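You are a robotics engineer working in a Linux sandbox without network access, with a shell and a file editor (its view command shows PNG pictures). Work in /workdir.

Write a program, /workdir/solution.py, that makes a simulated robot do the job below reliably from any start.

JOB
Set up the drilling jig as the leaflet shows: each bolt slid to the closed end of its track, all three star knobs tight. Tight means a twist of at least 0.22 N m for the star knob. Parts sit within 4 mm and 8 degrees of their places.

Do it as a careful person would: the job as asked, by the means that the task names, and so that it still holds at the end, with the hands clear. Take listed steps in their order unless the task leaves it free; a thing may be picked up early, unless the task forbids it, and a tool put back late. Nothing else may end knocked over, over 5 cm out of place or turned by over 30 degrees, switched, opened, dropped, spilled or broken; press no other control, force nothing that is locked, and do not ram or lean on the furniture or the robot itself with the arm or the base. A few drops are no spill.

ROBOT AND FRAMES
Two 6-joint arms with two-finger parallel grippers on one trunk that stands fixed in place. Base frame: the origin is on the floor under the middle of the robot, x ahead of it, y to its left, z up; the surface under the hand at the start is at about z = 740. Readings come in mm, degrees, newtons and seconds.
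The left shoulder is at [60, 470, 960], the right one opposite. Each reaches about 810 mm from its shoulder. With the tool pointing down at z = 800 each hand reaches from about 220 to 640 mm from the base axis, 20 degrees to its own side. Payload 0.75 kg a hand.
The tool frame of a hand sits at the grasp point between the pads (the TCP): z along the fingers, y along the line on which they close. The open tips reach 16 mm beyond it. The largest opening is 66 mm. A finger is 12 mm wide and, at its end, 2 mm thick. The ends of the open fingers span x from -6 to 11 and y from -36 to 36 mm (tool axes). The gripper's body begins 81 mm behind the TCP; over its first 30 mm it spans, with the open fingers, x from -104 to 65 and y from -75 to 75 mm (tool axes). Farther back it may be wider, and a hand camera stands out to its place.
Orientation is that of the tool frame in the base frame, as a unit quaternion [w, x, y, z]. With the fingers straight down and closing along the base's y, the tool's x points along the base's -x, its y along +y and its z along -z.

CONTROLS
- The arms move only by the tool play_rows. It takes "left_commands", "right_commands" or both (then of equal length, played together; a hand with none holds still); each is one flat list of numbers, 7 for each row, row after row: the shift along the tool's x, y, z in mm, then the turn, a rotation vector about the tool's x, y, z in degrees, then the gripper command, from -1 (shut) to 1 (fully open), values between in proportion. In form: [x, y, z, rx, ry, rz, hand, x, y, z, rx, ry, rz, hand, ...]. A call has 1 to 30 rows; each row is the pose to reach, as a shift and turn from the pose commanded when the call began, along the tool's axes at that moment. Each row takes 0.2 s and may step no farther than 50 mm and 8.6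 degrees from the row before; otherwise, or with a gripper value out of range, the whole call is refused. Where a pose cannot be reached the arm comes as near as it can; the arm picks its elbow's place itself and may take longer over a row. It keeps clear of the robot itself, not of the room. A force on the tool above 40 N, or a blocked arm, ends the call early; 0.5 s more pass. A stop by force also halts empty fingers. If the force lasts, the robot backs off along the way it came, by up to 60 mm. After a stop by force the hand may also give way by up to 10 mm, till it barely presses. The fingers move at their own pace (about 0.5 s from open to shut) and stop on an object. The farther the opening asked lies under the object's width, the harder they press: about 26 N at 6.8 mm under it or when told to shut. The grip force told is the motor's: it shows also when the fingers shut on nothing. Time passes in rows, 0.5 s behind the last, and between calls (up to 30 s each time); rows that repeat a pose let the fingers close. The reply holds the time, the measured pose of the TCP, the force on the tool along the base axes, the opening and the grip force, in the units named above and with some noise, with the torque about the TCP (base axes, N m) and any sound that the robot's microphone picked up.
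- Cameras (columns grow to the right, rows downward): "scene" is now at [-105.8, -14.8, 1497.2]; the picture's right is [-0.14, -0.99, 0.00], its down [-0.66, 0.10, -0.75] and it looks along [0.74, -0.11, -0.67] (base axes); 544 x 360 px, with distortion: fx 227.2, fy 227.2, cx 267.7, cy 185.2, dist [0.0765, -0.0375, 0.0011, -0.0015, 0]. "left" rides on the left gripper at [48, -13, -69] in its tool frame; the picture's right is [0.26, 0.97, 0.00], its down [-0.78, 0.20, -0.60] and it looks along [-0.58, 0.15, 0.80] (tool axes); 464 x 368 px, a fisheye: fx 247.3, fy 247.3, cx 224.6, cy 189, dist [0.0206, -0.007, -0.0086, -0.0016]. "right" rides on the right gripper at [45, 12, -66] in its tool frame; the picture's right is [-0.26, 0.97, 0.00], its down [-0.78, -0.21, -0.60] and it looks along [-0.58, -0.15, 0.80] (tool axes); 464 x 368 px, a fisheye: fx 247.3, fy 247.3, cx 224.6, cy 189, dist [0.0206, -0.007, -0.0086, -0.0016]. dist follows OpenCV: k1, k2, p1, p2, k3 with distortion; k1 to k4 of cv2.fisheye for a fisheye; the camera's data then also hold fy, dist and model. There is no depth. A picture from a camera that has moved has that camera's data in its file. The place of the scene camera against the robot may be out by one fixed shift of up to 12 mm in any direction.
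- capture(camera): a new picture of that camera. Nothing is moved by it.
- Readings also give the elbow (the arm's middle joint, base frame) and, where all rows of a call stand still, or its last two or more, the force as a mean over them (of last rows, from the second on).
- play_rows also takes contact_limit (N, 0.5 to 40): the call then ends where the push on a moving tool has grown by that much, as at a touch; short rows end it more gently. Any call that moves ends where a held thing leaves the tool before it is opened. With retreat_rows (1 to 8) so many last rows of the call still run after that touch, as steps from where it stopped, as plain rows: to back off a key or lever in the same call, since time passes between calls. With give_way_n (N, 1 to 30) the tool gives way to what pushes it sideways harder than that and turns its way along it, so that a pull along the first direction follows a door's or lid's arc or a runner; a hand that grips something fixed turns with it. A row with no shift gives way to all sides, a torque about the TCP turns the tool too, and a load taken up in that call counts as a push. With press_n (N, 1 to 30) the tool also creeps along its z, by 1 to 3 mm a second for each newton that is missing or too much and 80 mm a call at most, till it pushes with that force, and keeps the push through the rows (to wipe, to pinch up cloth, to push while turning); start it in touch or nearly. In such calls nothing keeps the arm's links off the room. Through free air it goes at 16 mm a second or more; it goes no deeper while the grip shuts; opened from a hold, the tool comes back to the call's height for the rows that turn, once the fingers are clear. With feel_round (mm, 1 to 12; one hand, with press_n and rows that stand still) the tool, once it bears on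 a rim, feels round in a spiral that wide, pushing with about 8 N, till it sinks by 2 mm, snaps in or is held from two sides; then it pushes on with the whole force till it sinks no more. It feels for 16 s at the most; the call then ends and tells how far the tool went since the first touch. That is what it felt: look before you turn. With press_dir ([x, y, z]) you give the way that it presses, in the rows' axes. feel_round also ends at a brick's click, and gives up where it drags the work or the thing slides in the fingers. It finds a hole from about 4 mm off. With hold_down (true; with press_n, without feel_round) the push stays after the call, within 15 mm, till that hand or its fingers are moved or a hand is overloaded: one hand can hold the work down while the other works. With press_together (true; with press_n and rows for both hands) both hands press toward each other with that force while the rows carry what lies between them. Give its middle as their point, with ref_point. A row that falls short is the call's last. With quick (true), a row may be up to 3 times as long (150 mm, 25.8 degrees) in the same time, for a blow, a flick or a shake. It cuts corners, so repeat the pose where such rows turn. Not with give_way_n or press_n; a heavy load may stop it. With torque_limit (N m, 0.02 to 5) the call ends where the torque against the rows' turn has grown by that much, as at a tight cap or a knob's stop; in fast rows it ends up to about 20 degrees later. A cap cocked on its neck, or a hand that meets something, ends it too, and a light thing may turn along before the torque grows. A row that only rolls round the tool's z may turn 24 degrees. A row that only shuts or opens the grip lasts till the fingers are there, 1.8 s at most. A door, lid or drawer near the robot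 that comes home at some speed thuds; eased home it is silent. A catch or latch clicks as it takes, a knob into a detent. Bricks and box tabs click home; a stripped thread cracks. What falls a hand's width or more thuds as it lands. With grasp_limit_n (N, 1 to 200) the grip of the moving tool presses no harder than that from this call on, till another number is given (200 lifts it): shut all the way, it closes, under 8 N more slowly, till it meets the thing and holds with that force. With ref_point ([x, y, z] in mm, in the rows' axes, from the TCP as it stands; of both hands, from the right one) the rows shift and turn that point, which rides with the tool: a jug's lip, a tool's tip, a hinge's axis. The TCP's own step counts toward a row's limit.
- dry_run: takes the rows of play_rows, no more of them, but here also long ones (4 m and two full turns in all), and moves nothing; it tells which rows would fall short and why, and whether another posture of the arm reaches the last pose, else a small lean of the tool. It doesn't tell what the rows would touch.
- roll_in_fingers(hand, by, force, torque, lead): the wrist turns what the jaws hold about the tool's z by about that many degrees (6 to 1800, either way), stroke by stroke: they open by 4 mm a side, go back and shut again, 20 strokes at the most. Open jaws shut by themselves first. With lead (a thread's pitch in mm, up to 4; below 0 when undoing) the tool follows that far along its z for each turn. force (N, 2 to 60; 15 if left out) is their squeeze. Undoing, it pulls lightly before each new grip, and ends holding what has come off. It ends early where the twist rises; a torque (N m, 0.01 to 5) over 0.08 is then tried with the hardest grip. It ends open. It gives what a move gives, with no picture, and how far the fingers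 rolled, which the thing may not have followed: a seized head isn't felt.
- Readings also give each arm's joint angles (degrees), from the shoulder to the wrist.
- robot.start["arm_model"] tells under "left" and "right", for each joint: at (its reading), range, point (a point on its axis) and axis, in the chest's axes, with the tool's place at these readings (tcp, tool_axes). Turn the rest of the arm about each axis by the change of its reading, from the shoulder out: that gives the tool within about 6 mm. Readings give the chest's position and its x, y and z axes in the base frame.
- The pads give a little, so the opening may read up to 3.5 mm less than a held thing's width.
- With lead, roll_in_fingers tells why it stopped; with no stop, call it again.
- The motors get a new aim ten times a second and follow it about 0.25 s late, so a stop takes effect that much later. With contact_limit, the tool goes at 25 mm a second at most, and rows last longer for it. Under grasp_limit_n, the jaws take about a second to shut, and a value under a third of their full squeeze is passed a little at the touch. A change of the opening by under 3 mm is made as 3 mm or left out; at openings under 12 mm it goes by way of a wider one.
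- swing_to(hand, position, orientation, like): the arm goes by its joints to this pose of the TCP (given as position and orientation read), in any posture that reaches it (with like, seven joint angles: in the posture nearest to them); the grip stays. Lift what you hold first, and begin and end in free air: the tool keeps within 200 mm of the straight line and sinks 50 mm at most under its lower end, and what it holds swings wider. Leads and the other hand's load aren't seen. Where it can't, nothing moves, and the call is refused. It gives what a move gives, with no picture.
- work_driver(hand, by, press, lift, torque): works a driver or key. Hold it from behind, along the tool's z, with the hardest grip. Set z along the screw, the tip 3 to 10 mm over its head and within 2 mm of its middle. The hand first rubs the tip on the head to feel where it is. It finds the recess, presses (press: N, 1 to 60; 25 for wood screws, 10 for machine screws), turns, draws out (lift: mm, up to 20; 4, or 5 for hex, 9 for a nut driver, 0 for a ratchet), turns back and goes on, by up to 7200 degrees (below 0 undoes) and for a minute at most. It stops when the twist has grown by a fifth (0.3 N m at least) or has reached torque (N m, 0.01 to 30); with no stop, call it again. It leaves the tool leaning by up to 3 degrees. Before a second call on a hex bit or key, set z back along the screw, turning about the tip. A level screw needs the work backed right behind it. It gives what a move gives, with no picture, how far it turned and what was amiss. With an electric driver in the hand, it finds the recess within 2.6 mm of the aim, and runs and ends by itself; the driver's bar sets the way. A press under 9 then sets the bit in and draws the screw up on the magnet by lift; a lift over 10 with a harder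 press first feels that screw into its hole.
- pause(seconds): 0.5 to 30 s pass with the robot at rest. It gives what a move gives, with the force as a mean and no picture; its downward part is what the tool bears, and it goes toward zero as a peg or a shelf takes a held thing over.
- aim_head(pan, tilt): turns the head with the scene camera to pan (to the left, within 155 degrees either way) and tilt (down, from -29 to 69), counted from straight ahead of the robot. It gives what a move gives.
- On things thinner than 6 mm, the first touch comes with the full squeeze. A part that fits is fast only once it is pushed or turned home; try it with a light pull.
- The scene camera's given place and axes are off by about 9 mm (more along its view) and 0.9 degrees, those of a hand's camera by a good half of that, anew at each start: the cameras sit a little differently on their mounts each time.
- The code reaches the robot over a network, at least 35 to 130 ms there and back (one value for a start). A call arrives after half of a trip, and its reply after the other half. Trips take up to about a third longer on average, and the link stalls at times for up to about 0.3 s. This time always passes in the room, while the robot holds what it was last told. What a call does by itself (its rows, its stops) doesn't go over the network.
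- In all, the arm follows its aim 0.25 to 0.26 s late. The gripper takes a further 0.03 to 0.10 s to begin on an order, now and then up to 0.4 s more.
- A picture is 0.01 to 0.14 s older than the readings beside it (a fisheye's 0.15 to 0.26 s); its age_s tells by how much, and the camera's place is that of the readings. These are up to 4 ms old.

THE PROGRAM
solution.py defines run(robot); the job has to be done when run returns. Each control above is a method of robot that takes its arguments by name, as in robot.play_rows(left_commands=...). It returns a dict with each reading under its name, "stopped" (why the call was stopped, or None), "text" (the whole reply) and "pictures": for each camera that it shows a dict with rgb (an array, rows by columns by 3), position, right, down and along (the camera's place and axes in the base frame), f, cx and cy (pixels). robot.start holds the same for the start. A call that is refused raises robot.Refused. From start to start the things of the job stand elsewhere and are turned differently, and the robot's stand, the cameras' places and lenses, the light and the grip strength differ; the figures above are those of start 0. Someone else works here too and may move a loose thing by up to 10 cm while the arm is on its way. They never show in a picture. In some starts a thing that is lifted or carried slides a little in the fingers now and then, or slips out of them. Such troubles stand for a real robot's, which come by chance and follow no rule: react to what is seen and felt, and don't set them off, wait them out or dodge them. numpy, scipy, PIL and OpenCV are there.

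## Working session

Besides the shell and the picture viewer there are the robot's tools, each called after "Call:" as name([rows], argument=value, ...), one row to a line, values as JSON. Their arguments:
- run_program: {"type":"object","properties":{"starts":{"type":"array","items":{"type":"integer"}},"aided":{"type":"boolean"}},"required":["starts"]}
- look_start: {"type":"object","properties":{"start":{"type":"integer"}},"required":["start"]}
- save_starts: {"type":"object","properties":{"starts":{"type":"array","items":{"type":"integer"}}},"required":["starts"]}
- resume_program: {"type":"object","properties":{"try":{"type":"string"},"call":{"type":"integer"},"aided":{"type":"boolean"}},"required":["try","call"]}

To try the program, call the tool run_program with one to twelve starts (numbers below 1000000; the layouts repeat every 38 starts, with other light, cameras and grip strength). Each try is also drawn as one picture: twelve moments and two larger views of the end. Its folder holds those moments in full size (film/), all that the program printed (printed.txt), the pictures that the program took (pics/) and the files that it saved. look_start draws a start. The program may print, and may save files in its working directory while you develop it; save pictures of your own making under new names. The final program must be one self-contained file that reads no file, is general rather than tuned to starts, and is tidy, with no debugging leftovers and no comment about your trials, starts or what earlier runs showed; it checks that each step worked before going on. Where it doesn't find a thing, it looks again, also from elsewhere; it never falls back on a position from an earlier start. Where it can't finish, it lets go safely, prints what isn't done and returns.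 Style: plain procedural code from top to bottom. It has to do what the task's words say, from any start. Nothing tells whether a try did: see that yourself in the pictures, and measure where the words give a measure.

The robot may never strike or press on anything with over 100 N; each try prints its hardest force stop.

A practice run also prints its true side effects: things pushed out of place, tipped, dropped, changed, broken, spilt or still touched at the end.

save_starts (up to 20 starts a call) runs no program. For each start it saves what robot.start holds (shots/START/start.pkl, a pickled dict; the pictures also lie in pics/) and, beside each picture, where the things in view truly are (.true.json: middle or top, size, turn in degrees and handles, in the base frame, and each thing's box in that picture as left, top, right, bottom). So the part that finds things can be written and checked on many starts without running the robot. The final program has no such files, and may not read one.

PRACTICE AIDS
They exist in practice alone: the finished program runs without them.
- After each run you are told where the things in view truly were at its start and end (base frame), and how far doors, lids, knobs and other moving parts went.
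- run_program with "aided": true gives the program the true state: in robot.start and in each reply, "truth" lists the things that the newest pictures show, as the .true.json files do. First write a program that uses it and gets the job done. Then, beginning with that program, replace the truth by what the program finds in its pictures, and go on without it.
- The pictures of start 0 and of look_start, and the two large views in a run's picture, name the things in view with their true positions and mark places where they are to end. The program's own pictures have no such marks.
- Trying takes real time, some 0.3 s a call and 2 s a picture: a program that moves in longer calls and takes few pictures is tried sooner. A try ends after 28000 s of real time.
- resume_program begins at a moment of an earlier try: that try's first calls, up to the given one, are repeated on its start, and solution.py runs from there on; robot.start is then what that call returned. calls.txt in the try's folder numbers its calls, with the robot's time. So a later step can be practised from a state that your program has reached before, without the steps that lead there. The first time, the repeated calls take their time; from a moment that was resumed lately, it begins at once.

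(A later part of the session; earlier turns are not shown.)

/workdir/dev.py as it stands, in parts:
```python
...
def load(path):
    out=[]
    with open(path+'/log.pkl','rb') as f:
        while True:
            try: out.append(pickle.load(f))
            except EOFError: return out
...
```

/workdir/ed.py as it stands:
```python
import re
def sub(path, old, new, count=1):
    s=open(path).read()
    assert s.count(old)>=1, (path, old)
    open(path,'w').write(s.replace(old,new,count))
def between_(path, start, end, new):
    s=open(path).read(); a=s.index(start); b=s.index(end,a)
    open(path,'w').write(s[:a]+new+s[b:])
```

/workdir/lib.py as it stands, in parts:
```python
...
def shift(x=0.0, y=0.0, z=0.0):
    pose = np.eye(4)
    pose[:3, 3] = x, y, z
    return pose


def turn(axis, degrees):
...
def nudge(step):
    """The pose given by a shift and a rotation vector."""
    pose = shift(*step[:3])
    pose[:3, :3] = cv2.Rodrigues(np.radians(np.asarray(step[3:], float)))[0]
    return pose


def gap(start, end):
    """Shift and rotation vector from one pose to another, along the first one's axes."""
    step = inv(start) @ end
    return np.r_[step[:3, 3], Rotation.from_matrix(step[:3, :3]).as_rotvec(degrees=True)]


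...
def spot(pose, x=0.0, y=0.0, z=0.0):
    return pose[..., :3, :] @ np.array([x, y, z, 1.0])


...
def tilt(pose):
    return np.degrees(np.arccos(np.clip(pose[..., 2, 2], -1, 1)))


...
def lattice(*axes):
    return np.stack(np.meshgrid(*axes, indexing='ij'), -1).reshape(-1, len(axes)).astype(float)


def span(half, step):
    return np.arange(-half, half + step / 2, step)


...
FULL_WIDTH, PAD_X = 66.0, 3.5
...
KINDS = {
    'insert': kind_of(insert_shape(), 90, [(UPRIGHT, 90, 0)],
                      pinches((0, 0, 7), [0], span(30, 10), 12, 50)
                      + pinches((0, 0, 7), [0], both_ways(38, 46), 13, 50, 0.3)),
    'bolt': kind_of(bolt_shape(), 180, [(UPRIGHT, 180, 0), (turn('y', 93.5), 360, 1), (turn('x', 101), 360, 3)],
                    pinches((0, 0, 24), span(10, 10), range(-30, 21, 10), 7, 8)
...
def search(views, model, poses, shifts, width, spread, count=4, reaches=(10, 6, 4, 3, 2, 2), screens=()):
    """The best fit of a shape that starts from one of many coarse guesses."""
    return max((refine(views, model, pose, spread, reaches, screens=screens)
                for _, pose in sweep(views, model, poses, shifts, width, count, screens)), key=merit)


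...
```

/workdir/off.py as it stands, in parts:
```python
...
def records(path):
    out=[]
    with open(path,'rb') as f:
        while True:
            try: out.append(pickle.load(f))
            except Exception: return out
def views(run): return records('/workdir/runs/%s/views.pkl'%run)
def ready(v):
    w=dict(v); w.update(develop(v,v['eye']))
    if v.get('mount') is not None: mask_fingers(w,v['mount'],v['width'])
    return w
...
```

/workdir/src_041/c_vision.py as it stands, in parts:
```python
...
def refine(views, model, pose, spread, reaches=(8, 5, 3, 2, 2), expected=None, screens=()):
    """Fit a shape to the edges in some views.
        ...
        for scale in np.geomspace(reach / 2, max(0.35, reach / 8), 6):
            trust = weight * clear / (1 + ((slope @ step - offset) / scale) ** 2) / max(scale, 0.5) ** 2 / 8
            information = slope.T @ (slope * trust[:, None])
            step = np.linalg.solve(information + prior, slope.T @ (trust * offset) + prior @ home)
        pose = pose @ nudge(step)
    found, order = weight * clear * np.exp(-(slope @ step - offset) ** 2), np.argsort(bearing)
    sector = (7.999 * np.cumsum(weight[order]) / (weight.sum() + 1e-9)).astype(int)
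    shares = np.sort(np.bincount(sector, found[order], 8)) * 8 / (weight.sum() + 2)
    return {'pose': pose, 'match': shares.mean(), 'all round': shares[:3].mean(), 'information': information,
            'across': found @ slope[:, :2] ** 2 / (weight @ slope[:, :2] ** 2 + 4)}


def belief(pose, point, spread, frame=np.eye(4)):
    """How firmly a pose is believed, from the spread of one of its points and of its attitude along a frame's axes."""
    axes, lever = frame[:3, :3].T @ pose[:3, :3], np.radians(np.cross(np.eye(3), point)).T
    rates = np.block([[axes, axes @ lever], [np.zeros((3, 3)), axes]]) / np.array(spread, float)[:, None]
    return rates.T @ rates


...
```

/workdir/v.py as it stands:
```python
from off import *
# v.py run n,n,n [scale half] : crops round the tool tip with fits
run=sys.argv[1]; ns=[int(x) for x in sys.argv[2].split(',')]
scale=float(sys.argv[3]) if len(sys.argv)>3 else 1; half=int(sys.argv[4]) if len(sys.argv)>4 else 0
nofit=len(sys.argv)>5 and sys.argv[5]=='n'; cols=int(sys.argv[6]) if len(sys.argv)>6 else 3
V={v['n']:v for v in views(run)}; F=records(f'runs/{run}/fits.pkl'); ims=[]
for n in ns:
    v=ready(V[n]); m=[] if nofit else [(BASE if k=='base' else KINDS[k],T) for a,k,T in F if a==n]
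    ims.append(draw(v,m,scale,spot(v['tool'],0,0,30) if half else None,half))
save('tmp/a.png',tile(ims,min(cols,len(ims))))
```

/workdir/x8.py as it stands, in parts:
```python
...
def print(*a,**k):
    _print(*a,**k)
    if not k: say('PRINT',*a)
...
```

```bash
cd /workdir; cat > t56.py <<'E'
from off import *
import re
rows=[]
for d in sorted(glob.glob('runs/0[34]*_start*')):
    if int(d[5:8])<35 or not os.path.exists(d+'/views.pkl'): continue
    L=[l for l in open(d+'/notes.txt') if ' load bolt' in l]
    if not L: continue
    V={v['n']:v for v in views(d[5:])}; F=records(d+'/fits.pkl')
    for l in L:
        n=int(l[1:].split()[0]); mv=np.array(re.search(r'moved \[(.*?)\]',l).group(1).split(),float)
        v=V.get(n); T=[T for a,k,T in F if a==n and k=='bolt']
        if v is None or not T or not v['truth']: continue
        T=T[0]; grip=inv(T)@v['tool']; old=grip@inv(nudge(mv)); nom=v['tool']@inv(old)
        c=[t for t in v['truth'] if t['name']=='track bolt']
        if not c: continue
        t=min(c,key=lambda t:norm(np.array(t['centre'])-spot(v['tool'])))
        if norm(np.array(t['centre'])-spot(v['tool']))>45: continue
        rows.append((d[5:],n,dict(v,truth=None),old,t['tilt'],tilt(nom),tilt(T),mv))
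        if abs(mv[4])>6 or abs(t['tilt']-tilt(nom))>6 or norm(mv[:3])>5: print(d[5:],n,'true',t['tilt'],'nominal %.0f fit %.0f'%(tilt(nom),tilt(T)),mv,'w',v['width'])
print(len(rows)); pickle.dump(rows,open('tmp/held.pkl','wb'))
E
sed -i '1a import os' t56.py; python t56.py
```

```text
040_start30 144 true 1 nominal 1 fit 8 [-1.2 -0.2  5.3 -0.4  8.3  0.1] w 6.3
040_start31 114 true 1 nominal 1 fit 17 [-6.6 -0.2  4.4  0.  16.9  0.6] w 6.2
040_start37 580 true 1 nominal 1 fit 1 [-4.4  0.1 -3.3 -0.2 -0.5  0.4] w 6.1
041_start77 132 true 0 nominal 0 fit 20 [-8.5  0.2  5.2  0.  20.  -0.5] w 6.1
041_start77 193 true 1 nominal 1 fit 25 [-8.8  0.3  9.2  0.  23.9 -0.8] w 6.1
041_start77 235 true 1 nominal 1 fit 17 [-6.8 -0.2  2.5 -0.1 16.   1.2] w 6.1
041_start79 140 true 0 nominal 1 fit 20 [-8.7 -0.1  3.9  0.1 19.9  0.2] w 6.1
041_start80 208 true 3 nominal 0 fit 20 [-9.4 -0.3  5.8  0.2 20.1  0.6] w 4.6
041_start80 725 true 2 nominal 1 fit 20 [-8.7 -0.  -4.  -0.7 20.6  1.3] w 6.2
041_start89 137 true 1 nominal 1 fit 19 [-8.9  0.2  3.7  0.  19.6 -0.5] w 6.3
041_start89 531 true 1 nominal 1 fit 21 [-8.8 -0.1 -4.1  0.3 20.5 -0.1] w 6.1
183
```

```bash
cd /workdir; python - <<'E'
from ed import *
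sub('src/c_vision.py',"""    return {'pose': pose, 'match': shares.mean(), 'all round': shares[:3].mean(), 'information': information,
            'across':""","""    return {'pose': pose, 'information': information, 'found': found.sum(), 'match': shares.mean(), 'all round': shares[:3].mean(),
            'across':""")
E
python build.py x8.py; cat > t57.py <<'E'
from off import *
rows=pickle.load(open('tmp/held.pkl','rb'))
for run,n,v,grip,tt,tn,tf,mv in rows:
    view=ready(v); model,pose=KINDS['bolt'],view['tool']@inv(grip)
    pad=spot(grip,PAD_X,0,10)
    prior=belief(pose,pad,[2,0.6,2,1.2,3,5],view['tool'])
    fit=refine([view],model,pose,prior,(10,7,5,3,2,2))
    if fit['match']<0.5:
        out=[]
        for A in (24,0):
            poses=[view['tool']@shift(PAD_X,0,10)@turn('y',a)@shift(-PAD_X,0,-10)@inv(grip) for a in span(A,4)]
            shifts=lattice(span(9,1.5),[0],span(9,1.5))@view['tool'][:3,:3].T
            s=search([view],model,poses,shifts,1.2,prior,5,(7,5,3,2,2))
            out+=['| %.2f %.1f'%(s['match'],s['found']),gap(grip,inv(s['pose'])@view['tool'])[[0,2,4]]]
        if max(float(out[0].split()[1]),float(out[2].split()[1]))>max(fit['match']+0.1,.45): print(run,n,'tilt',tt,'fit %.2f %.1f'%(fit['match'],fit['found']),gap(grip,inv(fit['pose'])@view['tool'])[[0,2,4]],*out)
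E
python t57.py
```

```text
037_start24 646 tilt 1 fit 0.28 6.6 [-0.5  0.4  1.1] | 0.42 12.4 [  8.2  -7.7 -23.8] | 0.56 13.2 [ 2.1 -1.   0.9]
040_start30 144 tilt 1 fit 0.45 17.7 [1.  0.7 0.3] | 0.58 21.6 [-0.9  4.7  7.9] | 0.53 19.7 [1.5 0.9 4.3]
040_start30 215 tilt 0 fit 0.47 21.5 [-0.1 -0.7  1.9] | 0.71 37.3 [-1.4  0.4 -3.1] | 0.69 36.6 [-3.7  3.3  0.4]
040_start31 114 tilt 1 fit 0.35 14.3 [1.5 0.9 1.1] | 0.49 16.6 [-6.6  4.4 16.9] | 0.35 14.3 [2.  0.4 0.4]
040_start31 508 tilt 2 fit 0.25 3.3 [-1.  -0.6 -0.6] | 0.53 9.3 [-3.6  2.9 -1.4] | 0.53 9.3 [-3.6  2.9 -1.4]
040_start33 224 tilt 2 fit 0.42 9.5 [0.2 0.1 2.4] | 0.56 12.3 [ 2.3 -1.4  0.2] | 0.56 12.3 [ 2.3 -1.4  0.2]
040_start37 580 tilt 1 fit 0.37 19.5 [-1.  -1.6  0.2] | 0.64 36.5 [-4.4 -3.3 -0.5] | 0.66 37.6 [-4.5 -2.4 -1. ]
041_start77 132 tilt 0 fit 0.40 14.3 [0.7 0.2 2.2] | 0.59 16.2 [-8.4  0.8 20.1] | 0.42 13.4 [ 3.5 -3.9  0.1]
041_start77 235 tilt 1 fit 0.35 12.0 [0.8 0.4 0.7] | 0.46 13.8 [-6.8  2.5 16. ] | 0.34 12.0 [ 1.1  1.1 -0.3]
041_start79 140 tilt 0 fit 0.43 15.9 [-0.2  0.1  2.3] | 0.53 17.5 [-8.7  3.9 19.9] | 0.43 15.9 [-0.7  1.1  2.7]
041_start80 208 tilt 3 fit 0.14 3.0 [-0.6 -0.4  0.4] | 0.48 6.8 [-9.5  5.8 20.2] | 0.43 7.7 [ 3.8  0.8 -0.2]
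041_start80 725 tilt 2 fit 0.41 17.4 [0.  0.2 2.2] | 0.59 18.8 [-8.7 -4.  20.6] | 0.42 17.6 [-0.6  1.2  2.8]
041_start89 137 tilt 1 fit 0.41 14.2 [0.8 0.3 1.1] | 0.63 18.4 [-8.9  3.7 19.6] | 0.46 13.4 [ 4.8 -8.7  0.4]
041_start90 566 tilt 93 fit 0.41 12.6 [ 0.1 -0.1 -0.3] | 0.40 13.8 [-3.1  1.1 23.9] | 0.56 15.4 [ 3.6 -3.9  0.1]
041_start93 589 tilt 2 fit 0.45 12.0 [-1.7 -0.9  0.1] | 0.49 10.2 [-3.7 -7.9  8.4] | 0.64 15.3 [ 2.9 -8.3 -1.5]
```

```bash
cd /workdir; grep -n -B12 -A22 "has slid" runs/041_start81/notes.txt | cut -c1-200 | grep -v checkpoint; grep -n -B12 -A12 "<play_rows> .*[Ff]orce\|<play_rows> .*40" runs/041_start90/notes.txt | cut -c1-200 | head -60
```

```text
145-[334 504s]  base [-0.7 -0.5  0.5  0.1  0.  -0. ] 0.94 [8.8 9.4]
146-[334 504s]  leads [-11.    0.4] [ 2.  -0.1 26.5  0.5 -3.3  0.1]
147-[339 509s]  load fence w 29.5 moved [-0.  -0.   0.   0.  -0.4  0. ] m 0.63
148-[339 509s]  base [-0.2 -0.6  0.9  0.   0.1  0.1] 0.93 [8.8 9.1]
149-[339 509s]  hover -1.4 0 0 [-1.4 -0.9  3.4 -0.4  0.4 -0.2]
150-[339 509s]   sink [-1.4 -0.9  3.4 -0.4  0.4 -0.2] -1.37
151-[342 512s]   sink [-0.3  0.3  1.5 -0.3  0.2  0.1] -0.97
152-[345 514s]   sink [ 0.4 -1.1  0.4 -0.5 -0.2 -0.3] 0.3
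153-[347 515s]   sink [-0.5  0.1 -1.  -0.5 -0.1  0.3] 1.35
154-[348 516s]   sink [ 0.3  1.2 -3.8  0.1 -0.2 -0.1] 1.09
155-[349 517s]   sink [ 0.9  2.  -4.6  0.1 -0.4  0. ] 2.78
156-[350 517s]  load fence w 29.5 moved [ 0.3  0.  -0.2  0.2 -3.2  0.1] m 0.63
157:[350 517s] PRINT Trouble: the fence has slid in the fingers
158-[352 521s]  load fence w 29.5 moved [-0.  -0.   0.  -0.1 -0.3 -0.1] m 0.59
159-[358 535s]  base [-0.6  0.6  0.9 -0.4  0.1 -0.1] 0.91 [9. 9.]
161-[358 535s] STEP the first bolt
162-[358 535s] push 0 0.58 12.16
163-[360 539s]  base [-1.2  0.9  0.9 -0.1  0.1  0.1] 0.85 [8.4 8.3]
164-[360 539s]  in track [-0.2 -0.1 -0.1 -0.7 -0.3 -0. ] 0.49
165-[360 539s]    true insert [ 19 -42  20] -90 0; bolt [-100   67   38] 179 0; bolt [100  66  38] 0 0;
166-[360 539s] place cost 8.14 staying 10.62
167-[360 539s] drag [383.7 104.6 740. ] -140.02 -> [414.   84.6 740. ] -120.02
168-[364 555s]  base [ 1.3 -0.6  1.1  0.   0.   0. ] 0.8 [7.9 7.9]
169-[374 570s]  lag [-1.4 -0.7 -4.9 -0.7  0.8 -0.7]
170-[379 578s]  base [ 0.6  2.7  0.6 -0.   0.  -0.9] 0.85 [8.1 8.4]
171-[379 578s]  dragged to [416.1  81.4 740. ] -121.43
173-[379 578s] STEP the second bolt
174-[379 578s] push 1 0.01 2.0
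175-[381 581s]  base [ 0.9 -0.4 -0.4  0.  -0.   0. ] 0.87 [8.7 8.4]
176-[381 581s]  in track [ 0.1 -1.3 -0.   0.1  0.1 -0. ] 0.46
177-[387 587s]  base [-0.3 -0.1  0.4  0.   0.1  0. ] 0.87 [8.9 7.7]
178-[393 593s]  base [-0.1  0.3  0.3  0.   0.1  0. ] 0.88 [8.8 8.5]
179-[393 593s]  in track [ 0.2  0.1 -0.1 -0.7  0.2 -0. ] 0.48
302-[540 890s]   stroke 54.12 -0.39 35.6 to go 0.72
303-[541 891s]   twist 57.15 0.27 35.6
304-[542 892s]   twist 60.77 0.41 35.6
305-[545 895s]  base [-0.   0.1 -0.2 -0.4 -0.4 -0. ] 0.68 [7.3 7.2]
306-[545 895s]    fence [ 0.4  0.6 -0.1  0.1  0.  -0.2] 0.68
307-[545 895s]  knob [-0.1 -1.1 -1.6 -0.1  0.4 26.2] 0.73 [ 0.4 -0.3]
308-[545 895s]  tight 0.27
309-[546 898s]    true insert [ 19 -42  21] 0 1; fence [ 0 48 41] 0 1; bolt [-101   68   37] 174 1; knob [-101   68   61] 26 1; knob [98 69 62] 113 1;
310-[546 898s] checkpoint 546 cpu 52
311-[546 898s] STEP the third bolt
312-[546 898s] take bolt left cost 10.72 grip 68 lean 37.39 to (array([472., 260., 749.]), 0)
313-[549 908s]  loose bolt True [373.2 225.  745.6] moved [-0.5 -0.3  1.3 -1.8  1.2 -0.8] m 0.46 tilt 93.56
314:[552 912s]   <play_rows> stopped in row 1 (left hand): the force on the tool passed its limit at 40 N (the readings are from after the stop) 
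315-[554 915s]  took False w 28.0
316-[554 915s] take bolt left cost 12.37 grip 74 lean 3.56 to (array([468.5, 240.3, 755.4]), 94)
317-[556 920s]  loose bolt True [377.1 224.7 745.7] moved [ 0.2 -1.8 -3.9 -5.  -0.1 -0.4] m 0.23 tilt 93.5
318-[564 929s]  took True w 6.0
319-[566 934s]  load bolt w 6.0 moved [ 0.1 -0.  -0.1 -0.  -0.3 -1.5] m 0.25
320-[569 941s] take bolt left cost 6.76 grip 65 lean 45.5 to (array([472., 260., 749.]), 0)
321-[572 951s]  loose bolt True [471.  254.8 753.7] moved [ 0.6 -0.2 -2.1  0.1 -0.1  0. ] m 0.46 tilt 93.44
322-[577 958s]  took True w 6.0
323-[579 963s]  load bolt w 6.0 moved [-1.4  0.  -0.2 -0.1 -0.7  0.3] m 0.55
324-[582 969s] take bolt left cost 0.0 grip 9 lean 0.0 to None
325-[584 973s]  loose bolt True [475.3 256.4 769.4] moved [-0.3 -0.1  0.4 -0.1 -0.2 -0.6] m 0.62 tilt 0.16
326-[591 981s]  took True w 6.0
```

```bash
cd /workdir; sed -n '112,146p;179,225p' runs/041_start81/notes.txt | cut -c1-200 | grep -v checkpoint; python v.py 041_start90 549,556 2 150 y 2; python - <<'E'
from off import *
for r in records('runs/041_start90/log.pkl'):
    if 548<=r[0]<=554:
        d=r[3]; print(r[0],r[1],d.get('left_position'),d.get('left_ft_force'),d.get('left_width'),d.get('left_joint angles'), len(r[2].get('left_commands',[]))//7)
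V={v['n']:v for v in views('041_start90')}
print([ (t['name'],t['centre'],t['yaw'],t['tilt']) for t in V[549]['truth']])
E
```

```text
[288 469s]   sink [-0.6 -0.1  3.9 -0.   0.2 -0. ] -1.17
[290 471s]   sink [-0.3  0.1  1.1 -0.   0.2 -0. ] -1.85
[291 472s]   sink [-0.2 -0.  -2.1 -0.2  0.3  0.1] -2.51
[292 472s]   sink [ 0.3  1.  -1.7 -0.   0.1  0.1] 0.39
[293 473s]   sink [ 0.2  1.1 -4.3  0.1  0.   0.2] 0.33
[294 474s]   sink [ 0.2  1.2 -6.   0.1  0.   0.2] 0.87
[295 474s]  load fence w 29.9 moved [ 0.5  0.  -0.3  0.  -3.5  0.1] m 0.64
[295 474s]  base [ 0.7 -0.3  1.2  0.1  0.1  0. ] 0.94 [8.7 9.4]
[295 474s]  leads [-11.5   0.5] [ 0.8 -0.1 26.5 -0.  -3.5  0.3]
[301 480s]  load fence w 29.5 moved [-0.  -0.   0.   0.  -0.1  0. ] m 0.64
[301 480s]  base [ 1.   0.5  0.1  0.2 -0.2  0. ] 0.93 [8.8 9.3]
[301 480s]  hover 0 0 0 [-1.6  0.4  9.5  0.2 -0.2 -0. ]
[301 480s]   sink [-1.6  0.4  9.5  0.2 -0.2 -0. ] -2.16
[304 482s]   sink [ 1.1 -1.   7.  -0.1 -0.8  0. ] -3.64
[307 484s]   sink [ 0.1  1.2  4.6  0.4 -0.6  0.2] -3.44
[310 486s]   sink [-0.3 -1.7  1.1 -0.4 -0.5 -0.4] -3.7
[313 489s]   sink [ 0.   1.1  0.8  0.3 -0.6  0.1] -1.74
[316 491s]   sink [ 0.2 -0.5 -0.4  0.1 -0.8 -0. ] -0.27
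[317 492s]   sink [ 0.2 -0.4 -2.1  0.1 -0.9 -0. ] 0.55
[318 492s]   sink [ 0.2 -0.2 -3.3  0.1 -0.9  0.1] 1.77
[319 493s]   sink [ 0.2  0.1 -6.   0.1 -1.   0.3] 1.61
[320 493s]  load fence w 29.9 moved [ 0.6 -0.1 -0.3 -0.1 -4.5  0.1] m 0.64
[320 493s]  base [-1.3 -0.5  0.9  0.1  0.   0. ] 0.94 [8.8 9.4]
[320 493s]  leads [-13.3   0.7] [ 3.3  0.9 25.4  0.8 -4.   0.2]
[326 499s]  load fence w 29.5 moved [-0.1 -0.   0.1  0.  -0.2  0. ] m 0.63
[326 499s]  base [ 0.8  0.6  0.   0.2 -0.2 -0.1] 0.93 [8.7 9.4]
[326 499s]  hover 0 -1.4 0 [-1.1 -0.   1.9 -0.2 -0.1  0.1]
[326 499s]   sink [-1.1 -0.   1.9 -0.2 -0.1  0.1] -3.23
[328 501s]   sink [-0.1  0.6  1.2 -0.  -0.2  0.3] -2.09
[331 503s]   sink [-0.3 -0.  -1.  -0.2 -0.3  0.2] -2.68
[332 504s]   sink [ 0.2  0.2 -4.2 -0.1 -0.4  0.1] -3.34
[333 504s]   sink [ 0.6 -0.1 -5.1 -0.1 -0.4 -0.1] -1.94
[334 504s]  load fence w 29.9 moved [ 0.4 -0.  -0.2  0.1 -3.3  0.1] m 0.62
[334 504s]  base [-0.7 -0.5  0.5  0.1  0.  -0. ] 0.94 [8.8 9.4]
[334 504s]  leads [-11.    0.4] [ 2.  -0.1 26.5  0.5 -3.3  0.1]
[393 593s]  in track [ 0.2  0.1 -0.1 -0.7  0.2 -0. ] 0.48
[393 593s]    true insert [ 19 -42  20] -90 0; bolt [-100   69   38] 179 0; bolt [101  67  38] 0 0;
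[393 593s] STEP the fence
[393 593s] take fence right cost 1.62 grip 7 lean 30.01 to None
[395 597s]  loose fence True [ 500.4 -166.7  765. ] moved [-2.1  0.6 -0.6 -0.1 -0.1  0.2] m 0.75 tilt 0.25
[399 603s]  took True w 29.9
[401 607s]  load fence w 29.9 moved [-0.4  0.1  0.5  0.4  0.1 -0.3] m 0.65
[401 607s]  base [ 0.6 -0.2  0.9  0.1 -0.2  0.1] 0.93 [8.8 9.3]
[406 611s]  load fence w 29.9 moved [-0.2 -0.   0.2  0.  -0.  -0. ] m 0.65
[406 611s]  base [ 0.1  0.8  0.9  0.1 -0.1 -0.2] 0.94 [8.8 9.3]
[406 611s]  hover 0 0 0 [-1.1 -0.8  3.8 -0.3  0.4  0.2]
[406 611s]   sink [-1.1 -0.8  3.8 -0.3  0.4  0.2] -1.73
[409 614s]   sink [ 1.2  0.8  1.4  0.1 -0.   0.2] -2.28
[412 616s]   sink [-0.6  0.6 -0.7  0.2  0.4  0. ] -1.21
[413 616s]   sink [-0.9  0.3 -2.4  0.2  0.4  0.1] -0.41
[414 617s]   sink [-0.7  0.5 -4.3  0.2  0.3  0.1] 0.14
[415 618s]   sink [-1.1  0.2 -6.6  0.2  0.4  0.1] -0.01
[416 618s]  load fence w 29.9 moved [-0.1 -0.   0.1  0.   0.  -0. ] m 0.65
[416 618s]  base [-0.1 -0.2  0.2  0.1  0.  -0.1] 0.94 [8.6 9.4]
[416 618s]  leads [-5.9 -5.7] [ 0.9 -0.7 26.4 -0.4 -0.1  0.2]
[416 618s]   sink [-2.3  0.5 26.2  0.2  0.4  0.2] 0.18
[418 620s]   sink [ 0.4 -0.8 21.6 -0.1 -0.2 -0.2] -0.34
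[420 622s]   sink [-0.   0.2 15.7 -0.  -0.1  0.1] -1.3
[421 622s]   sink [-0.   0.6 11.2  0.  -0.1  0.1] -0.77
[422 624s]   sink [ 0.3  1.   6.5  0.  -0.1  0.1] -0.49
[423 624s]   sink [-0.5  0.7 -0.1 -0.1  0.1  0.2] -2.03
[428 637s]  base [-2.1  1.   1.1 -0.4 -0.   0.2] 0.74 [8.6 6.6]
[428 637s]  laid [ 0.4  1.1 -0.1  0.  -0.1  0.2] 0.72 -0.78
[428 637s]  base [ 0.1 -1.   1.1 -0.4  0.  -0.1] 0.79 [8.7 7.2]
[428 637s]  laid [ 0.5  1.  -0.1  0.  -0.   0.3] 0.72 -0.57
[428 637s]    true insert [ 19 -42  20] -90 0; fence [ 1 49 42] 0 0; bolt [-100   69   38] 179 0; bolt [101  67  38] 0 0;
[428 637s] STEP the first knob
[430 641s]  base [-0.4 -0.2  1.3 -0.4  0.  -0. ] 0.79 [8.7 7.3]
[430 641s]  laid [ 0.4  0.9 -0.3 -0.1 -0.1  0.2] 0.73 -0.47
[430 641s]  base [-0.   0.1  1.3 -0.5  0.   0. ] 0.79 [8.7 7.3]
[430 641s]  laid [ 0.7  0.9 -0.3 -0.1 -0.   0.1] 0.73 -0.65
[430 641s] take knob left cost 5.99 grip 5 lean 33.58 to (array([ 372., -150.,  749.]), 0)
[432 647s]  loose knob True [507.3 280.7 756.8] moved [ 1.5 -3.  -2.  -1.6 -1.2  0.1] m 0.73 tilt 0.23
[436 654s]  took True w 35.6
[438 659s]  load knob w 35.6 moved [ 1.9 -0.2  0.7  0.2 -0.4 -0.4] m 0.65
[441 664s] take knob right cost 0.0 grip 0 lean 0.0 to None
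[444 676s]  loose knob True [ 372.8 -150.8  767. ] moved [-1.5 -0.5 -0.5  0.   0.2  0.9] m 0.82 tilt 0.17
[449 682s]  took True w 35.6
548 play_rows [342.3, 227.7, 793.3] [-0.8, 1.4, 3.8] 27.6 [54.7, 19.1, 0.0, 137.2, -99.7, 27.4, 139.2] 25
549 capture None None None None 0
550 play_rows [350.2, 232.6, 777.6] [-2.4, 2.9, 4.1] 27.6 [53.6, 22.9, 0.0, 135.9, -102.6, 28.5, 144.2] 3
551 play_rows [362.6, 231.4, 759.0] [-10.2, 6.2, 14.3] 28.0 [51.9, 27.5, 0.0, 133.6, -108.9, 28.6, 149.5] 6
552 play_rows [364.3, 232.7, 759.1] [1.9, -0.9, -1.1] 16.8 [51.6, 27.6, 0.0, 133.4, -108.6, 28.8, 149.4] 1
553 play_rows [364.1, 232.5, 759.1] [1.1, -2.2, -0.4] 28.0 [51.7, 27.6, 0.0, 133.4, -108.5, 28.8, 149.4] 1
554 play_rows [361.7, 232.1, 806.5] [3.0, -4.2, -6.3] 28.0 [52.2, 17.9, 0.0, 135.3, -96.4, 27.7, 136.5] 7
[('jig base', [369.0, -12.0, 753.0], 86.0, 1), ('backing insert', [412.0, 4.0, 761.0], 86.0, 1), ('jig fence', [321.0, -9.0, 781.0], 86.0, 1), ('fence stop', [511.0, -382.0, 760.0], -110.0, 44), ('track bolt', [373.0, 225.0, 745.0], 173.0, 94), ('star knob', [391.0, 344.0, 758.0], -19.0, 0), ('star knob', [294.0, -108.0, 801.0], 112.0, 1), ('star knob', [307.0, 91.0, 802.0], -161.0, 1), ('knob board', [515.0, 260.0, 744.0], -90.0, 0), ('fence board', [500.0, -320.0, 761.0], -90.0, 0)]
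```

View /workdir/tmp/a.png

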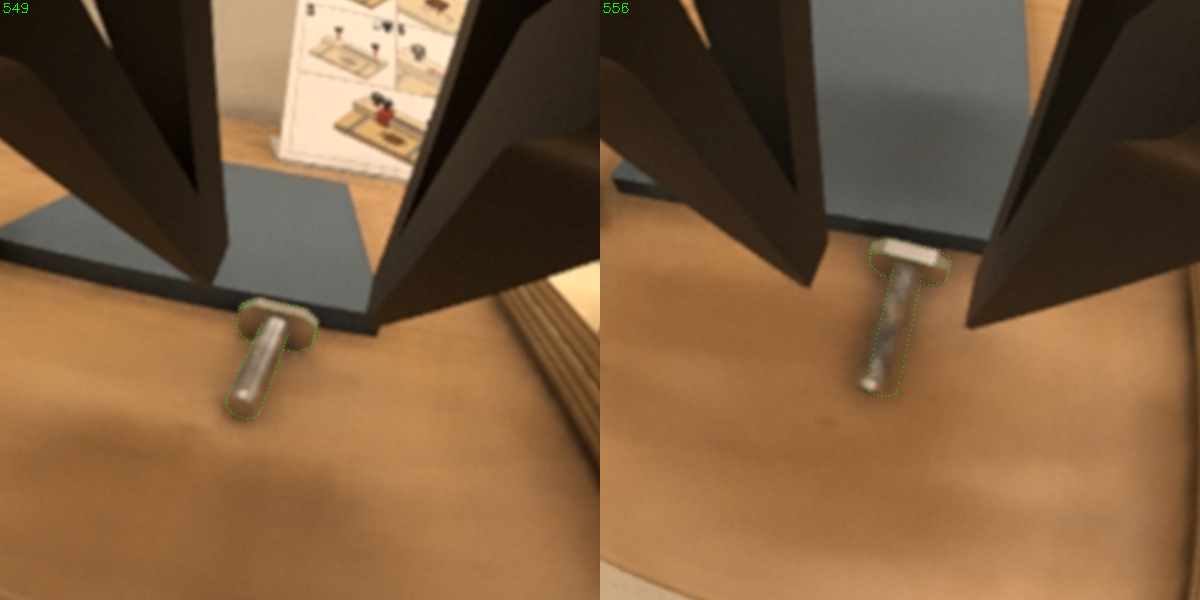

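```bash
cd /workdir; cat src/d_motion.py src/f_survey.py
```

```text
# ---------------------------------------------------------------- moving an arm

FRICTION = np.array([0.25, 0.6, 0.4, 0.03, 0.03, 0.08])
MOST_SAG = np.array([3, 5, 5, 3, 4, 1])
ROLL_END = 172.5


def read_pose(reply, side):
    w, x, y, z = reply[side + '_orientation']
    pose = shift(*reply[side + '_position'])
    pose[:3, :3] = Rotation.from_quat([x, y, z, w]).as_matrix()
    return pose


def new_arm(robot, side):
    pose = read_pose(robot.start, side)
    q = inverse(side, pose)
    return {'robot': robot, 'side': side, 'errors': np.zeros(9), 'command': pose, 'q': q, 'aim': q,
            'way': np.zeros(6), 'sag': np.zeros(6), 'friction': FRICTION.copy(), 'opening': FULL_WIDTH,
            'width': robot.start[side + '_width'], 'reply': robot.start, 'load': None, 'mount': None, 'adrift': False,
            'given_mount': inv(pose) @ given_place(robot.start['pictures'][side])}


def tool(arm):
    return true_pose(arm['side'], arm['errors'], arm['q'])


def aimed(arm):
    """Where the tool would be if nothing held it back."""
    return true_pose(arm['side'], arm['errors'], arm['aim'])


def note(arm, reply):
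    arm['reply'], arm['width'] = reply, reply[arm['side'] + '_width']
    arm['q'] = inverse(arm['side'], read_pose(reply, arm['side']))


def resume(arm):
    """After a stop the command is where the arm is, but for a roll that shows at the next free move."""
    arm.update(aim=arm['q'], way=np.zeros(6), sag=np.zeros(6), command=forward(arm['side'], arm['q']), adrift=True)


def drive(arm, path, free=True, pace=(45.0, 8.0), rest=0, **options):
    """Play a path of joint angles, leading each joint by what its sag and friction will hold back.

    In free air the lag that remains at the end corrects the estimates of both.
    """
    side, before, old_way = arm['side'], arm['q'], arm['way']
    poses = [arm['command']]
    for q in path:
        q = np.r_[q[:5], np.clip(arm['aim'][5] + wrap(q[5] - arm['aim'][5]), -ROLL_END, ROLL_END)]
        arm['way'] = np.where(np.abs(q - arm['aim']) > 0.01, np.sign(q - arm['aim']), arm['way'])
        arm['aim'] = q
        pose = forward(side, q + arm['sag'] + arm['way'] * arm['friction'])
        step = gap(poses[-1], pose)
        poses += between(poses[-1], pose, 1 + int(max(norm(step[:3]) / pace[0], norm(step[3:]) / pace[1])))
    poses = poses[1:] + poses[-1:] * rest
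    for first in range(0, len(poses), 30):
        rows = [[*gap(arm['command'], pose), 2 * arm['opening'] / FULL_WIDTH - 1] for pose in poses[first:first + 30]]
        reply = arm['robot'].play_rows(**{side + '_commands': [float(v) for v in np.ravel(rows)]}, **options)
        arm['command'] = poses[first:first + 30][-1]
        note(arm, reply)
        if reply['stopped']:
            resume(arm)
            if 'torque_limit' in options and 'torque' in reply['stopped']:
                return
            raise Trouble(f"the {side} arm was stopped ({reply['stopped']})")
        if 'out of reach' in reply['text']:
            short = gap(aimed(arm), tool(arm))
            resume(arm)
            say('  SHORT', short)
            if norm(short / [15, 15, 15, 8, 8, 25]) > 1:
                raise Trouble(f'the {side} arm fell short')
            return
    if free and np.abs(arm['aim'] - arm['q']).max() > 3: say('  LATE', arm['aim'] - arm['q'], arm['sag'], len(poses))
    if free:
        if arm['adrift']:
            arm['command'] = arm['command'] @ turn('z', arm['q'][5] - arm['aim'][5])
            arm.update(aim=np.r_[arm['aim'][:5], arm['q'][5]], adrift=False)
        if norm(gap(aimed(arm), tool(arm)) / [40, 40, 40, 9, 9, 9]) > 1:
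            resume(arm)
            raise Trouble(f'the {side} arm did not get where it was sent')
        late = np.clip(arm['aim'] - arm['q'], -2, 2)
        turned_back = (arm['way'] * old_way < 0) & (norm((arm['q'] - before)[:3]) < 4)
        share = 0.35 * turned_back * np.clip(late, -0.5, 0.5)
        arm['friction'] = np.clip(arm['friction'] + share * arm['way'], 0.5 * FRICTION, 1.7 * FRICTION)
        arm['sag'] = np.clip(arm['sag'] + late - share, -MOST_SAG, MOST_SAG)
        arm['aim'] = arm['q']


def glide(arm, goal, step=15.0, **options):
    """Move the tool along a straight line."""
    start = aimed(arm)
    way = gap(start, goal)
    path = between(start, goal, 1 + int(max(norm(way[:3]) / step, norm(way[3:]) / 6)))
    drive(arm, joints_for(arm, np.array(path)), **options)


def settle(arm, goal, point=(0, 0, 0), within=(2.0, 4.0)):
    """Bring a point that rides with the tool near to where the goal pose has it, sideways and in height."""
    for _ in range(4):
        now = tool(arm)
        miss, askew = spot(goal, *point) - spot(now, *point), norm(gap(now, goal)[3:])
        if norm(miss[:2]) < within[0] and abs(miss[2]) < within[1] and askew < 1.2:
            break
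        q = joints_for(arm, goal)
        drive(arm, [np.where(np.abs(q - arm['q']) > [0.08, 0.15, 0.2, 0.25, 0.25, 0.25], q, arm['q'])])


def offset(pose, goal, point):
    """How far a point that rides with a pose is from where the goal has it, and the turn, along the room's axes."""
    return np.r_[spot(pose, *point) - spot(goal, *point), goal[:3, :3] @ gap(goal, pose)[3:]]


def ease(arm, way, step=3.0, free=False, **options):
    """Shift the tool's aim by a short way along the room's axes."""
    glide(arm, shift(*way) @ aimed(arm), step, free=free, **options)


def wrist_turns(arm, point, moves):
    """The turns of the joints that shift a point of the tool by x and y and turn it about the upright, with the wrist alone."""
    now = tool(arm)
    rates = [offset(true_pose(arm['side'], arm['errors'], arm['q'] + step), now, point)[[0, 1, 5]] for step in np.eye(6)[3:]]
    return np.array(moves) @ inv(rates) @ np.eye(6)[3:]


def swivel(arm, point, moves):
    """Make small moves with the wrist, which does not stick."""
    drive(arm, arm['aim'] + wrist_turns(arm, point, moves), free=False)


def slack(arm):
    """Where the tool would be if nothing held its wrist back."""
    return true_pose(arm['side'], arm['errors'], np.r_[arm['q'][:3], arm['aim'][3:]])


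def feed(arm, point, way, moves, **options):
    """Shift the tool's aim by a short way while the wrist makes small moves."""
    path = joints_for(arm, np.array(between(aimed(arm), shift(*way) @ aimed(arm), len(moves))))
    drive(arm, path + wrist_turns(arm, point, moves), free=False, **options)


def trim(arm, goal, point, tries=3):
    """Line a point of the tool up with a pose, at whatever height it is."""
    for _ in range(tries):
        off = offset(tool(arm), goal, point)
        if norm(off[:2]) < 0.4 and abs(off[5]) < 0.3:
            break
        swivel(arm, point, [-off[[0, 1, 5]]])


def poise(arm, goal, point):
    """Come straight down on a pose, so that the joints are set for going on downward."""
    if joints_for(arm, goal)[2] < JOINT_LOW[2] - 8:
        raise Trouble(f"the work is too far for the {arm['side']} arm")
    glide(arm, shift(z=10) @ goal, step=8, rest=1)
    settle(arm, shift(z=10) @ goal, point)
    ease(arm, -offset(tool(arm), goal, point)[2] * UP, free=True)
    trim(arm, goal, point, 1)
    if norm(offset(tool(arm), goal, point)[:3]) > 18:
        raise Trouble(f"the {arm['side']} hand is held back")


def pressing(arm, point):
    """How far under a point of the tool its aim lies; each millimetre makes about two newtons."""
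    return offset(tool(arm), aimed(arm), point)[2]


def lower(arm, goal, point, height):
    """Come down to a height over the goal in ever shorter steps, or until the tool is held up."""
    for _ in range(12):
        over = offset(tool(arm), goal, point)[2] - height
        if over < 0.3 or pressing(arm, point) > 3.5:
            break
        ease(arm, -min(0.25 + 0.5 * over, 2.5) * UP)


def relieve(arm):
    """Take the lead off the large joints, so that they stay where they are when the fingers open."""
    arm.update(aim=np.r_[arm['q'][:3], arm['aim'][3:]], way=arm['way'] * [0, 0, 0, 1, 1, 1])
    drive(arm, [arm['aim']], free=False)


def roll(arm, angle, speed=21.0, **options):
    """Turn the last joint alone to an angle; return the twist that the tool meets there."""
    drive(arm, np.linspace(arm['aim'], np.r_[arm['aim'][:5], angle], 2 + int(abs(angle - arm['aim'][5]) / 110))[1:],
          free=False, pace=(45.0, speed), **options)
    return arm['reply'][arm['side'] + '_ft_torque'][2]


def reachable(arm, pose):
    """The pose, drawn in toward the shoulder if the wrist could not get that far."""
    wrist = spot(pose, z=-HAND) - shoulder(arm['side']) - arm['errors'][6:]
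    excess = norm(wrist[:2]) - np.sqrt(595.0 ** 2 - wrist[2] ** 2)
    return shift(*-max(excess, 0) * unit(wrist[:2])) @ pose


def sweep_of(arm, start, goal):
    """The tool's poses when the joints turn evenly from one pose to another."""
    first, last = joints_for(arm, np.array([start, goal]))
    count = 2 + int(max(np.abs(last - first).max() / 7, norm(spot(goal) - spot(start)) / 30))
    return np.array([true_pose(arm['side'], arm['errors'], q) for q in np.linspace(first, last, count + 1)])


def travel(arm, goal, height, **options):
    """Go up to a height, over to the goal by the joints, and down to it."""
    start = tool(arm)
    ends = [reachable(arm, shift(z=max(height - pose[2, 3], 0)) @ pose) for pose in (start, goal)]
    path = between(start, ends[0], 1 + int(norm(spot(ends[0]) - spot(start)) / 20))
    way = sweep_of(arm, *ends)
    for pose, level in zip(way[1:], np.linspace(ends[0][2, 3], ends[1][2, 3], len(way))[1:]):
        path.append(reachable(arm, shift(z=max(level - pose[2, 3], 0)) @ pose))
    path += between(ends[1], goal, 1 + int(norm(spot(ends[1]) - spot(goal)) / 20))
    path = joints_for(arm, np.array(path))
    path[:, 3:] = np.clip(path[:, 3:], JOINT_LOW[3:] - 4, JOINT_HIGH[3:] + 4)
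    drive(arm, path, **options)


def set_fingers(arm, opening):
    if opening == arm['opening'] and abs(arm['width'] - opening) < 2:
        return
    arm['opening'] = float(opening)
    row = [0.0] * 6 + [2 * arm['opening'] / FULL_WIDTH - 1]
    note(arm, arm['robot'].play_rows(**{arm['side'] + '_commands': row}, grasp_limit_n=200))


def park(arm):
    home = shift(330, 470 * SIDES[arm['side']], 960) @ DOWN
    if norm(spot(tool(arm)) - spot(home)) > 40:
        travel(arm, home, 930)


def snap(arm):
    """A view from the hand's camera."""
    side = arm['side']
    picture = arm['robot'].capture(camera=side)['pictures'][side]
    arm['q'] = inverse(side, given_place(picture) @ inv(arm['given_mount']))
    view = develop(picture, None if arm['mount'] is None else tool(arm) @ arm['mount'])
    view['q'], view['tool'] = arm['q'], tool(arm)
    if arm['mount'] is not None:
        mask_fingers(view, arm['mount'], arm['width'])
    return view


# ---------------------------------------------------------------- what lies where

CELL, MAP_ORIGIN, MAP_SIZE = 2.0, np.array([100.0, -760.0]), (420, 760)
COUNTS = {'insert': 1, 'bolt': 3, 'fence': 1, 'knob': 3, 'stop': 1}
GRAIN = {'insert': 4.0, 'bolt': 2.0, 'fence': 4.0, 'knob': 3.0, 'stop': 3.5}
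CONVINCING = {'insert': 0.36, 'bolt': 0.2, 'fence': 0.36, 'knob': 0.32, 'stop': 0.4}


def cells(points):
    return np.clip(np.round((points[..., :2] - MAP_ORIGIN) / CELL), 0, np.subtract(MAP_SIZE, 1)).astype(np.int32)


def height_at(heights, points):
    index = cells(np.asarray(points))
    return heights[index[..., 0], index[..., 1]]


def footprint(points):
    layer = np.zeros(MAP_SIZE, np.uint8)
    return cv2.fillConvexPoly(layer, cv2.convexHull(np.ascontiguousarray(cells(points)[:, ::-1])), 1) > 0


def widen(heights, radius):
    return cv2.dilate(heights, cv2.getStructuringElement(cv2.MORPH_ELLIPSE, (2 * int(radius / CELL) + 1,) * 2))


def height_map(cell, parts, with_base=True):
    """The height of the table, the fixtures, the base and some parts, seen from above."""
    heights = np.full(MAP_SIZE, TABLE, np.float32)
    if with_base:
        sunk = [(box(x - 6, x + 6, -100, TRACK_END, 0, 0), 0.5) for x in (-TRACK_X, TRACK_X)]
        sunk += [(box(-x, x, -y, y, 0, 0) + [*POCKET, 0], POCKET_DEPTH) for x, y in ((48, 19), (27, 27))]
        for outline, depth in [(BASE['bodies'][0], 0)] + sunk:
            heights[footprint(apply(cell['base'], outline))] = TABLE + BASE_TOP - depth
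    things = [(FIXTURES[name], pose) for name, pose in cell['fixtures'].items()]
    for model, pose in things + [(KINDS[part['kind']], part['pose']) for part in parts]:
        for body in model['bodies']:
            points = apply(pose, body)
            heights = np.maximum(heights, footprint(points) * np.float32(points[:, 2].max()))
    return heights


def others(cell, part=None):
    """The parts that lie about or are fitted, except one."""
    return [other for other in cell['parts'] if other is not part and other['state'] != 'held']


def fitted(cell, kind):
    return next((part for part in cell['parts'] if part['kind'] == kind and part['state'] == 'fitted'), None)


def on_base(cell, part):
    x, y, z = spot(inv(cell['base']), *centre(part))
    return abs(x) < 150 and abs(y) < 100 and z > BASE_TOP


def screens_of(cell, but=None):
    """The solids of all parts but one, in the room's frame."""
    return [planes @ inv(part['pose']) for part in cell['parts'] if part is not but
            for planes in KINDS[part['kind']]['solids']]


def clearness(view, points, margin=10):
    """How well a view shows some points: 0 where they are hidden or outside it."""
    free = cv2.erode(view['free'], np.ones((2 * margin + 1,) * 2, np.uint8), borderValue=0)
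    uv = np.clip(pixels(view, points), -1, 1000)
    return sample(free, uv[:, None])[:, 0] * (200 / norm(points - spot(view['eye']), axis=1)) ** 4


def corner_strength(view):
    du, dv = view['slopes']
    weight = cv2.erode(view['free'], np.ones((5, 5), np.uint8)) / ((du * du + dv * dv).sum(2) + 0.04 ** 2)
    a, b, c = (cv2.GaussianBlur(x.sum(2) * weight, (0, 0), 6) for x in (du * du, du * dv, dv * dv))
    return (a + c) / 2 - np.hypot((a - c) / 2, b)


def redness(view):
    return cv2.GaussianBlur(np.maximum(view['tone'][..., 2] - 0.55, 0) * view['free'], (0, 0), 10)


def leads(cell, views, cue, count):
    """The places over the table where a cue is strongest."""
    points = lattice(np.arange(cell['edge'] + 25, 800, 5), span(580, 5), [TABLE + 20])
    points = points[height_at(height_map(cell, []), points) < TABLE + 60]
    weights = np.array([clearness(view, points) for view in views])
    values = np.array([sample(cue(view), pixels(view, points)[:, None])[:, 0] for view in views])
    strength = (weights * values).sum(0) / (weights.sum(0) + 0.15)
    found = []
    while len(found) < count and strength.max() > 0.02:
        found.append(points[strength.argmax()])
        strength[norm(points - found[-1], axis=1) < 28] = 0
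    return found


def weigh(views, kind, pose, screens=()):
    """Fit a part from a rough pose; its match is taken view by view, as views never quite agree."""
    model, grain = KINDS[kind], GRAIN[kind] * (1.6 if len(views) == 1 else 1)
    prior = belief(pose, model['middle'], [8, 8, 3, 8, 8, 15])
    pose = refine(views, model, pose, prior, (3 * grain, 2 * grain, grain + 1, 3), screens=screens)['pose']
    prior = belief(pose, model['middle'], [2] * 6)
    fits = [refine([view], model, pose, prior, (4, 3, 2), screens=screens) for view in views]
    return {'kind': kind, 'pose': pose, 'state': 'loose', 'match': np.mean([(fit['match'], fit['all round']) for fit in fits])}


def recognise(cell, views, kind, point, radius, but=None):
    """The best fit of a part of one kind that lies, in any way, within a radius of a point."""
    shown = [clearness(view, np.array([point]), 12)[0] + 1e-9 for view in views]
    views = [views[k] for k in np.argsort(shown)[::-1][:2] if shown[k] > 0.2 * max(shown)]
    ground = height_map(cell, [part for part in others(cell, but) if part['kind'] in ('fence', 'insert')])
    shifts = lattice(span(radius, GRAIN[kind]), span(radius, GRAIN[kind]), [0])
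    shifts = shifts[norm(shifts, axis=1) <= radius * 1.15]
    shifts[:, 2] = height_at(ground, shifts + point) - height_at(ground, point)
    poses = shift(*point[:2], height_at(ground, point)) @ resting(kind, 5 if kind == 'fence' else 15)[0]
    guesses = sweep(views, KINDS[kind], poses, shifts, 0.75 * GRAIN[kind], 4)
    parts = [weigh(views, kind, pose) for _, pose in guesses]
    for part in parts:
        part['match'] *= any(clearness(view, centre(part)[None], 8)[0] > 0.05 for view in views)
    return max(parts, key=lambda part: part['match'])


def missing(cell, kind):
    return COUNTS[kind] - sum(part['kind'] == kind for part in cell['parts'])


def taken(cell, point, margin):
    """Whether a point lies at a small part that is known already, or where a closer look showed nothing."""
    places = [centre(part) for part in others(cell) if part['kind'] != 'fence'] + cell['false leads']
    return any(norm((place - point)[:2]) < margin for place in places)


def explain(cell, views):
    """Fit the large things to some views; return copies of the views without those things' edges."""
    spread, reaches = [12, 12, 3, 1, 1, 4], (20, 14, 9, 6, 4, 3)
    for name, pose in cell['fixtures'].items():
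        fit = refine(views, FIXTURES[name], pose, spread, reaches, screens=screens_of(cell))
        if fit['all round'] > 0.1:
            cell['fixtures'][name] = flat(*fit['pose'][:2, 3], heading(fit['pose']))
    things = [(FIXTURES[name], pose) for name, pose in cell['fixtures'].items()] + [(BASE, cell['base'])]
    for part in others(cell):
        if part['kind'] == 'fence':
            if part['state'] == 'loose':
                part['pose'] = refine(views, KINDS['fence'], part['pose'], spread, reaches)['pose']
            things.append((KINDS['fence'], part['pose']))
    edges = [apply(pose, np.r_[model['at'], np.array(convex(model['bodies'][0], ANY, 4))[:, :3]]) for model, pose in things]
    sheet = apply(cell['fixtures']['leaflet'], FIXTURES['leaflet']['at'])
    plain = []
    for view in views:
        unknown = np.ones(view['free'].shape, np.uint8)
        for u, v in pixels(view, np.concatenate(edges)).round().astype(int):
            cv2.circle(unknown, (u, v), 4, 0, -1)
        cv2.fillPoly(unknown, [pixels(view, sheet).round().astype(np.int32)], 0)
        plain.append(dict(view, slopes=[slope * unknown[..., None] for slope in view['slopes']]))
    return plain


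def gather(cell, views):
    """Add the missing small parts that some views show to the list of parts."""
    plain = explain(cell, views)
    tiles = lattice(np.arange(cell['edge'] + 60, 720, 70), span(560, 70), [TABLE])
    shown = np.max([clearness(view, tiles) for view in views], 0)
    tiles = [tiles[k] for k in np.argsort(tiles[:, 1]) if shown[k] > 0.2]
    corners = leads(cell, plain, corner_strength, 12)
    for kind, places, radius in (('fence', tiles, 44), ('stop', leads(cell, views, redness, 2), 21), ('knob', corners, 18),
                                 ('bolt', corners, 22), ('insert', tiles, 44)):
        found = []
        for point in places:
            if sum(part['match'] > CONVINCING[kind] + 0.15 for part in found) >= missing(cell, kind):
                break
            if places is tiles or not taken(cell, point, 26):
                part = recognise(cell, plain if places is tiles else views, kind, point, radius)
                rivals = [other['match'] for other in found if norm(centre(other) - centre(part)) < 20]
                if part['match'] > max(rivals + [CONVINCING[kind]]) and not taken(cell, centre(part), 18):
                    found = [other for other in found if norm(centre(other) - centre(part)) >= 20] + [part]
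        cell['parts'] += sorted(found, key=lambda part: -part['match'])[:missing(cell, kind)]


def table_edge(view):
    """How far ahead the table begins."""
    model = shape(line([0, -450, 0], [0, 450, 0], [1, 0, 0], BRIGHT, 80))
    steps = sweep([view], model, [flat(300, 0, yaw) for yaw in span(6, 1)], lattice(span(120, 3), [0], [0]), 5, 6)
    return max(pose[0, 3] for score, pose in steps if score >= 0.65 * steps[0][0])


def find_large_things(cell, view):
    """Find the boards, the leaflet, the fence and the table's edge in the scene camera's view."""
    for name, middle in (('knob board', (500, 300)), ('fence board', (500, -300)), ('leaflet', (820, 0))):
        cell['fixtures'][name] = in_scene(view, FIXTURES[name], (*middle, TABLE), range(-130, -49, 5))['pose']
    cell['edge'] = table_edge(view)
    fit = in_scene(view, KINDS['fence'], (490, -250, TABLE + BOARD_TOP), range(0, 360, 6))
    if missing(cell, 'fence') and fit['match'] > CONVINCING['fence']:
        cell['parts'].append({'kind': 'fence', 'pose': fit['pose'], 'state': 'loose', 'match': fit['match']})
```

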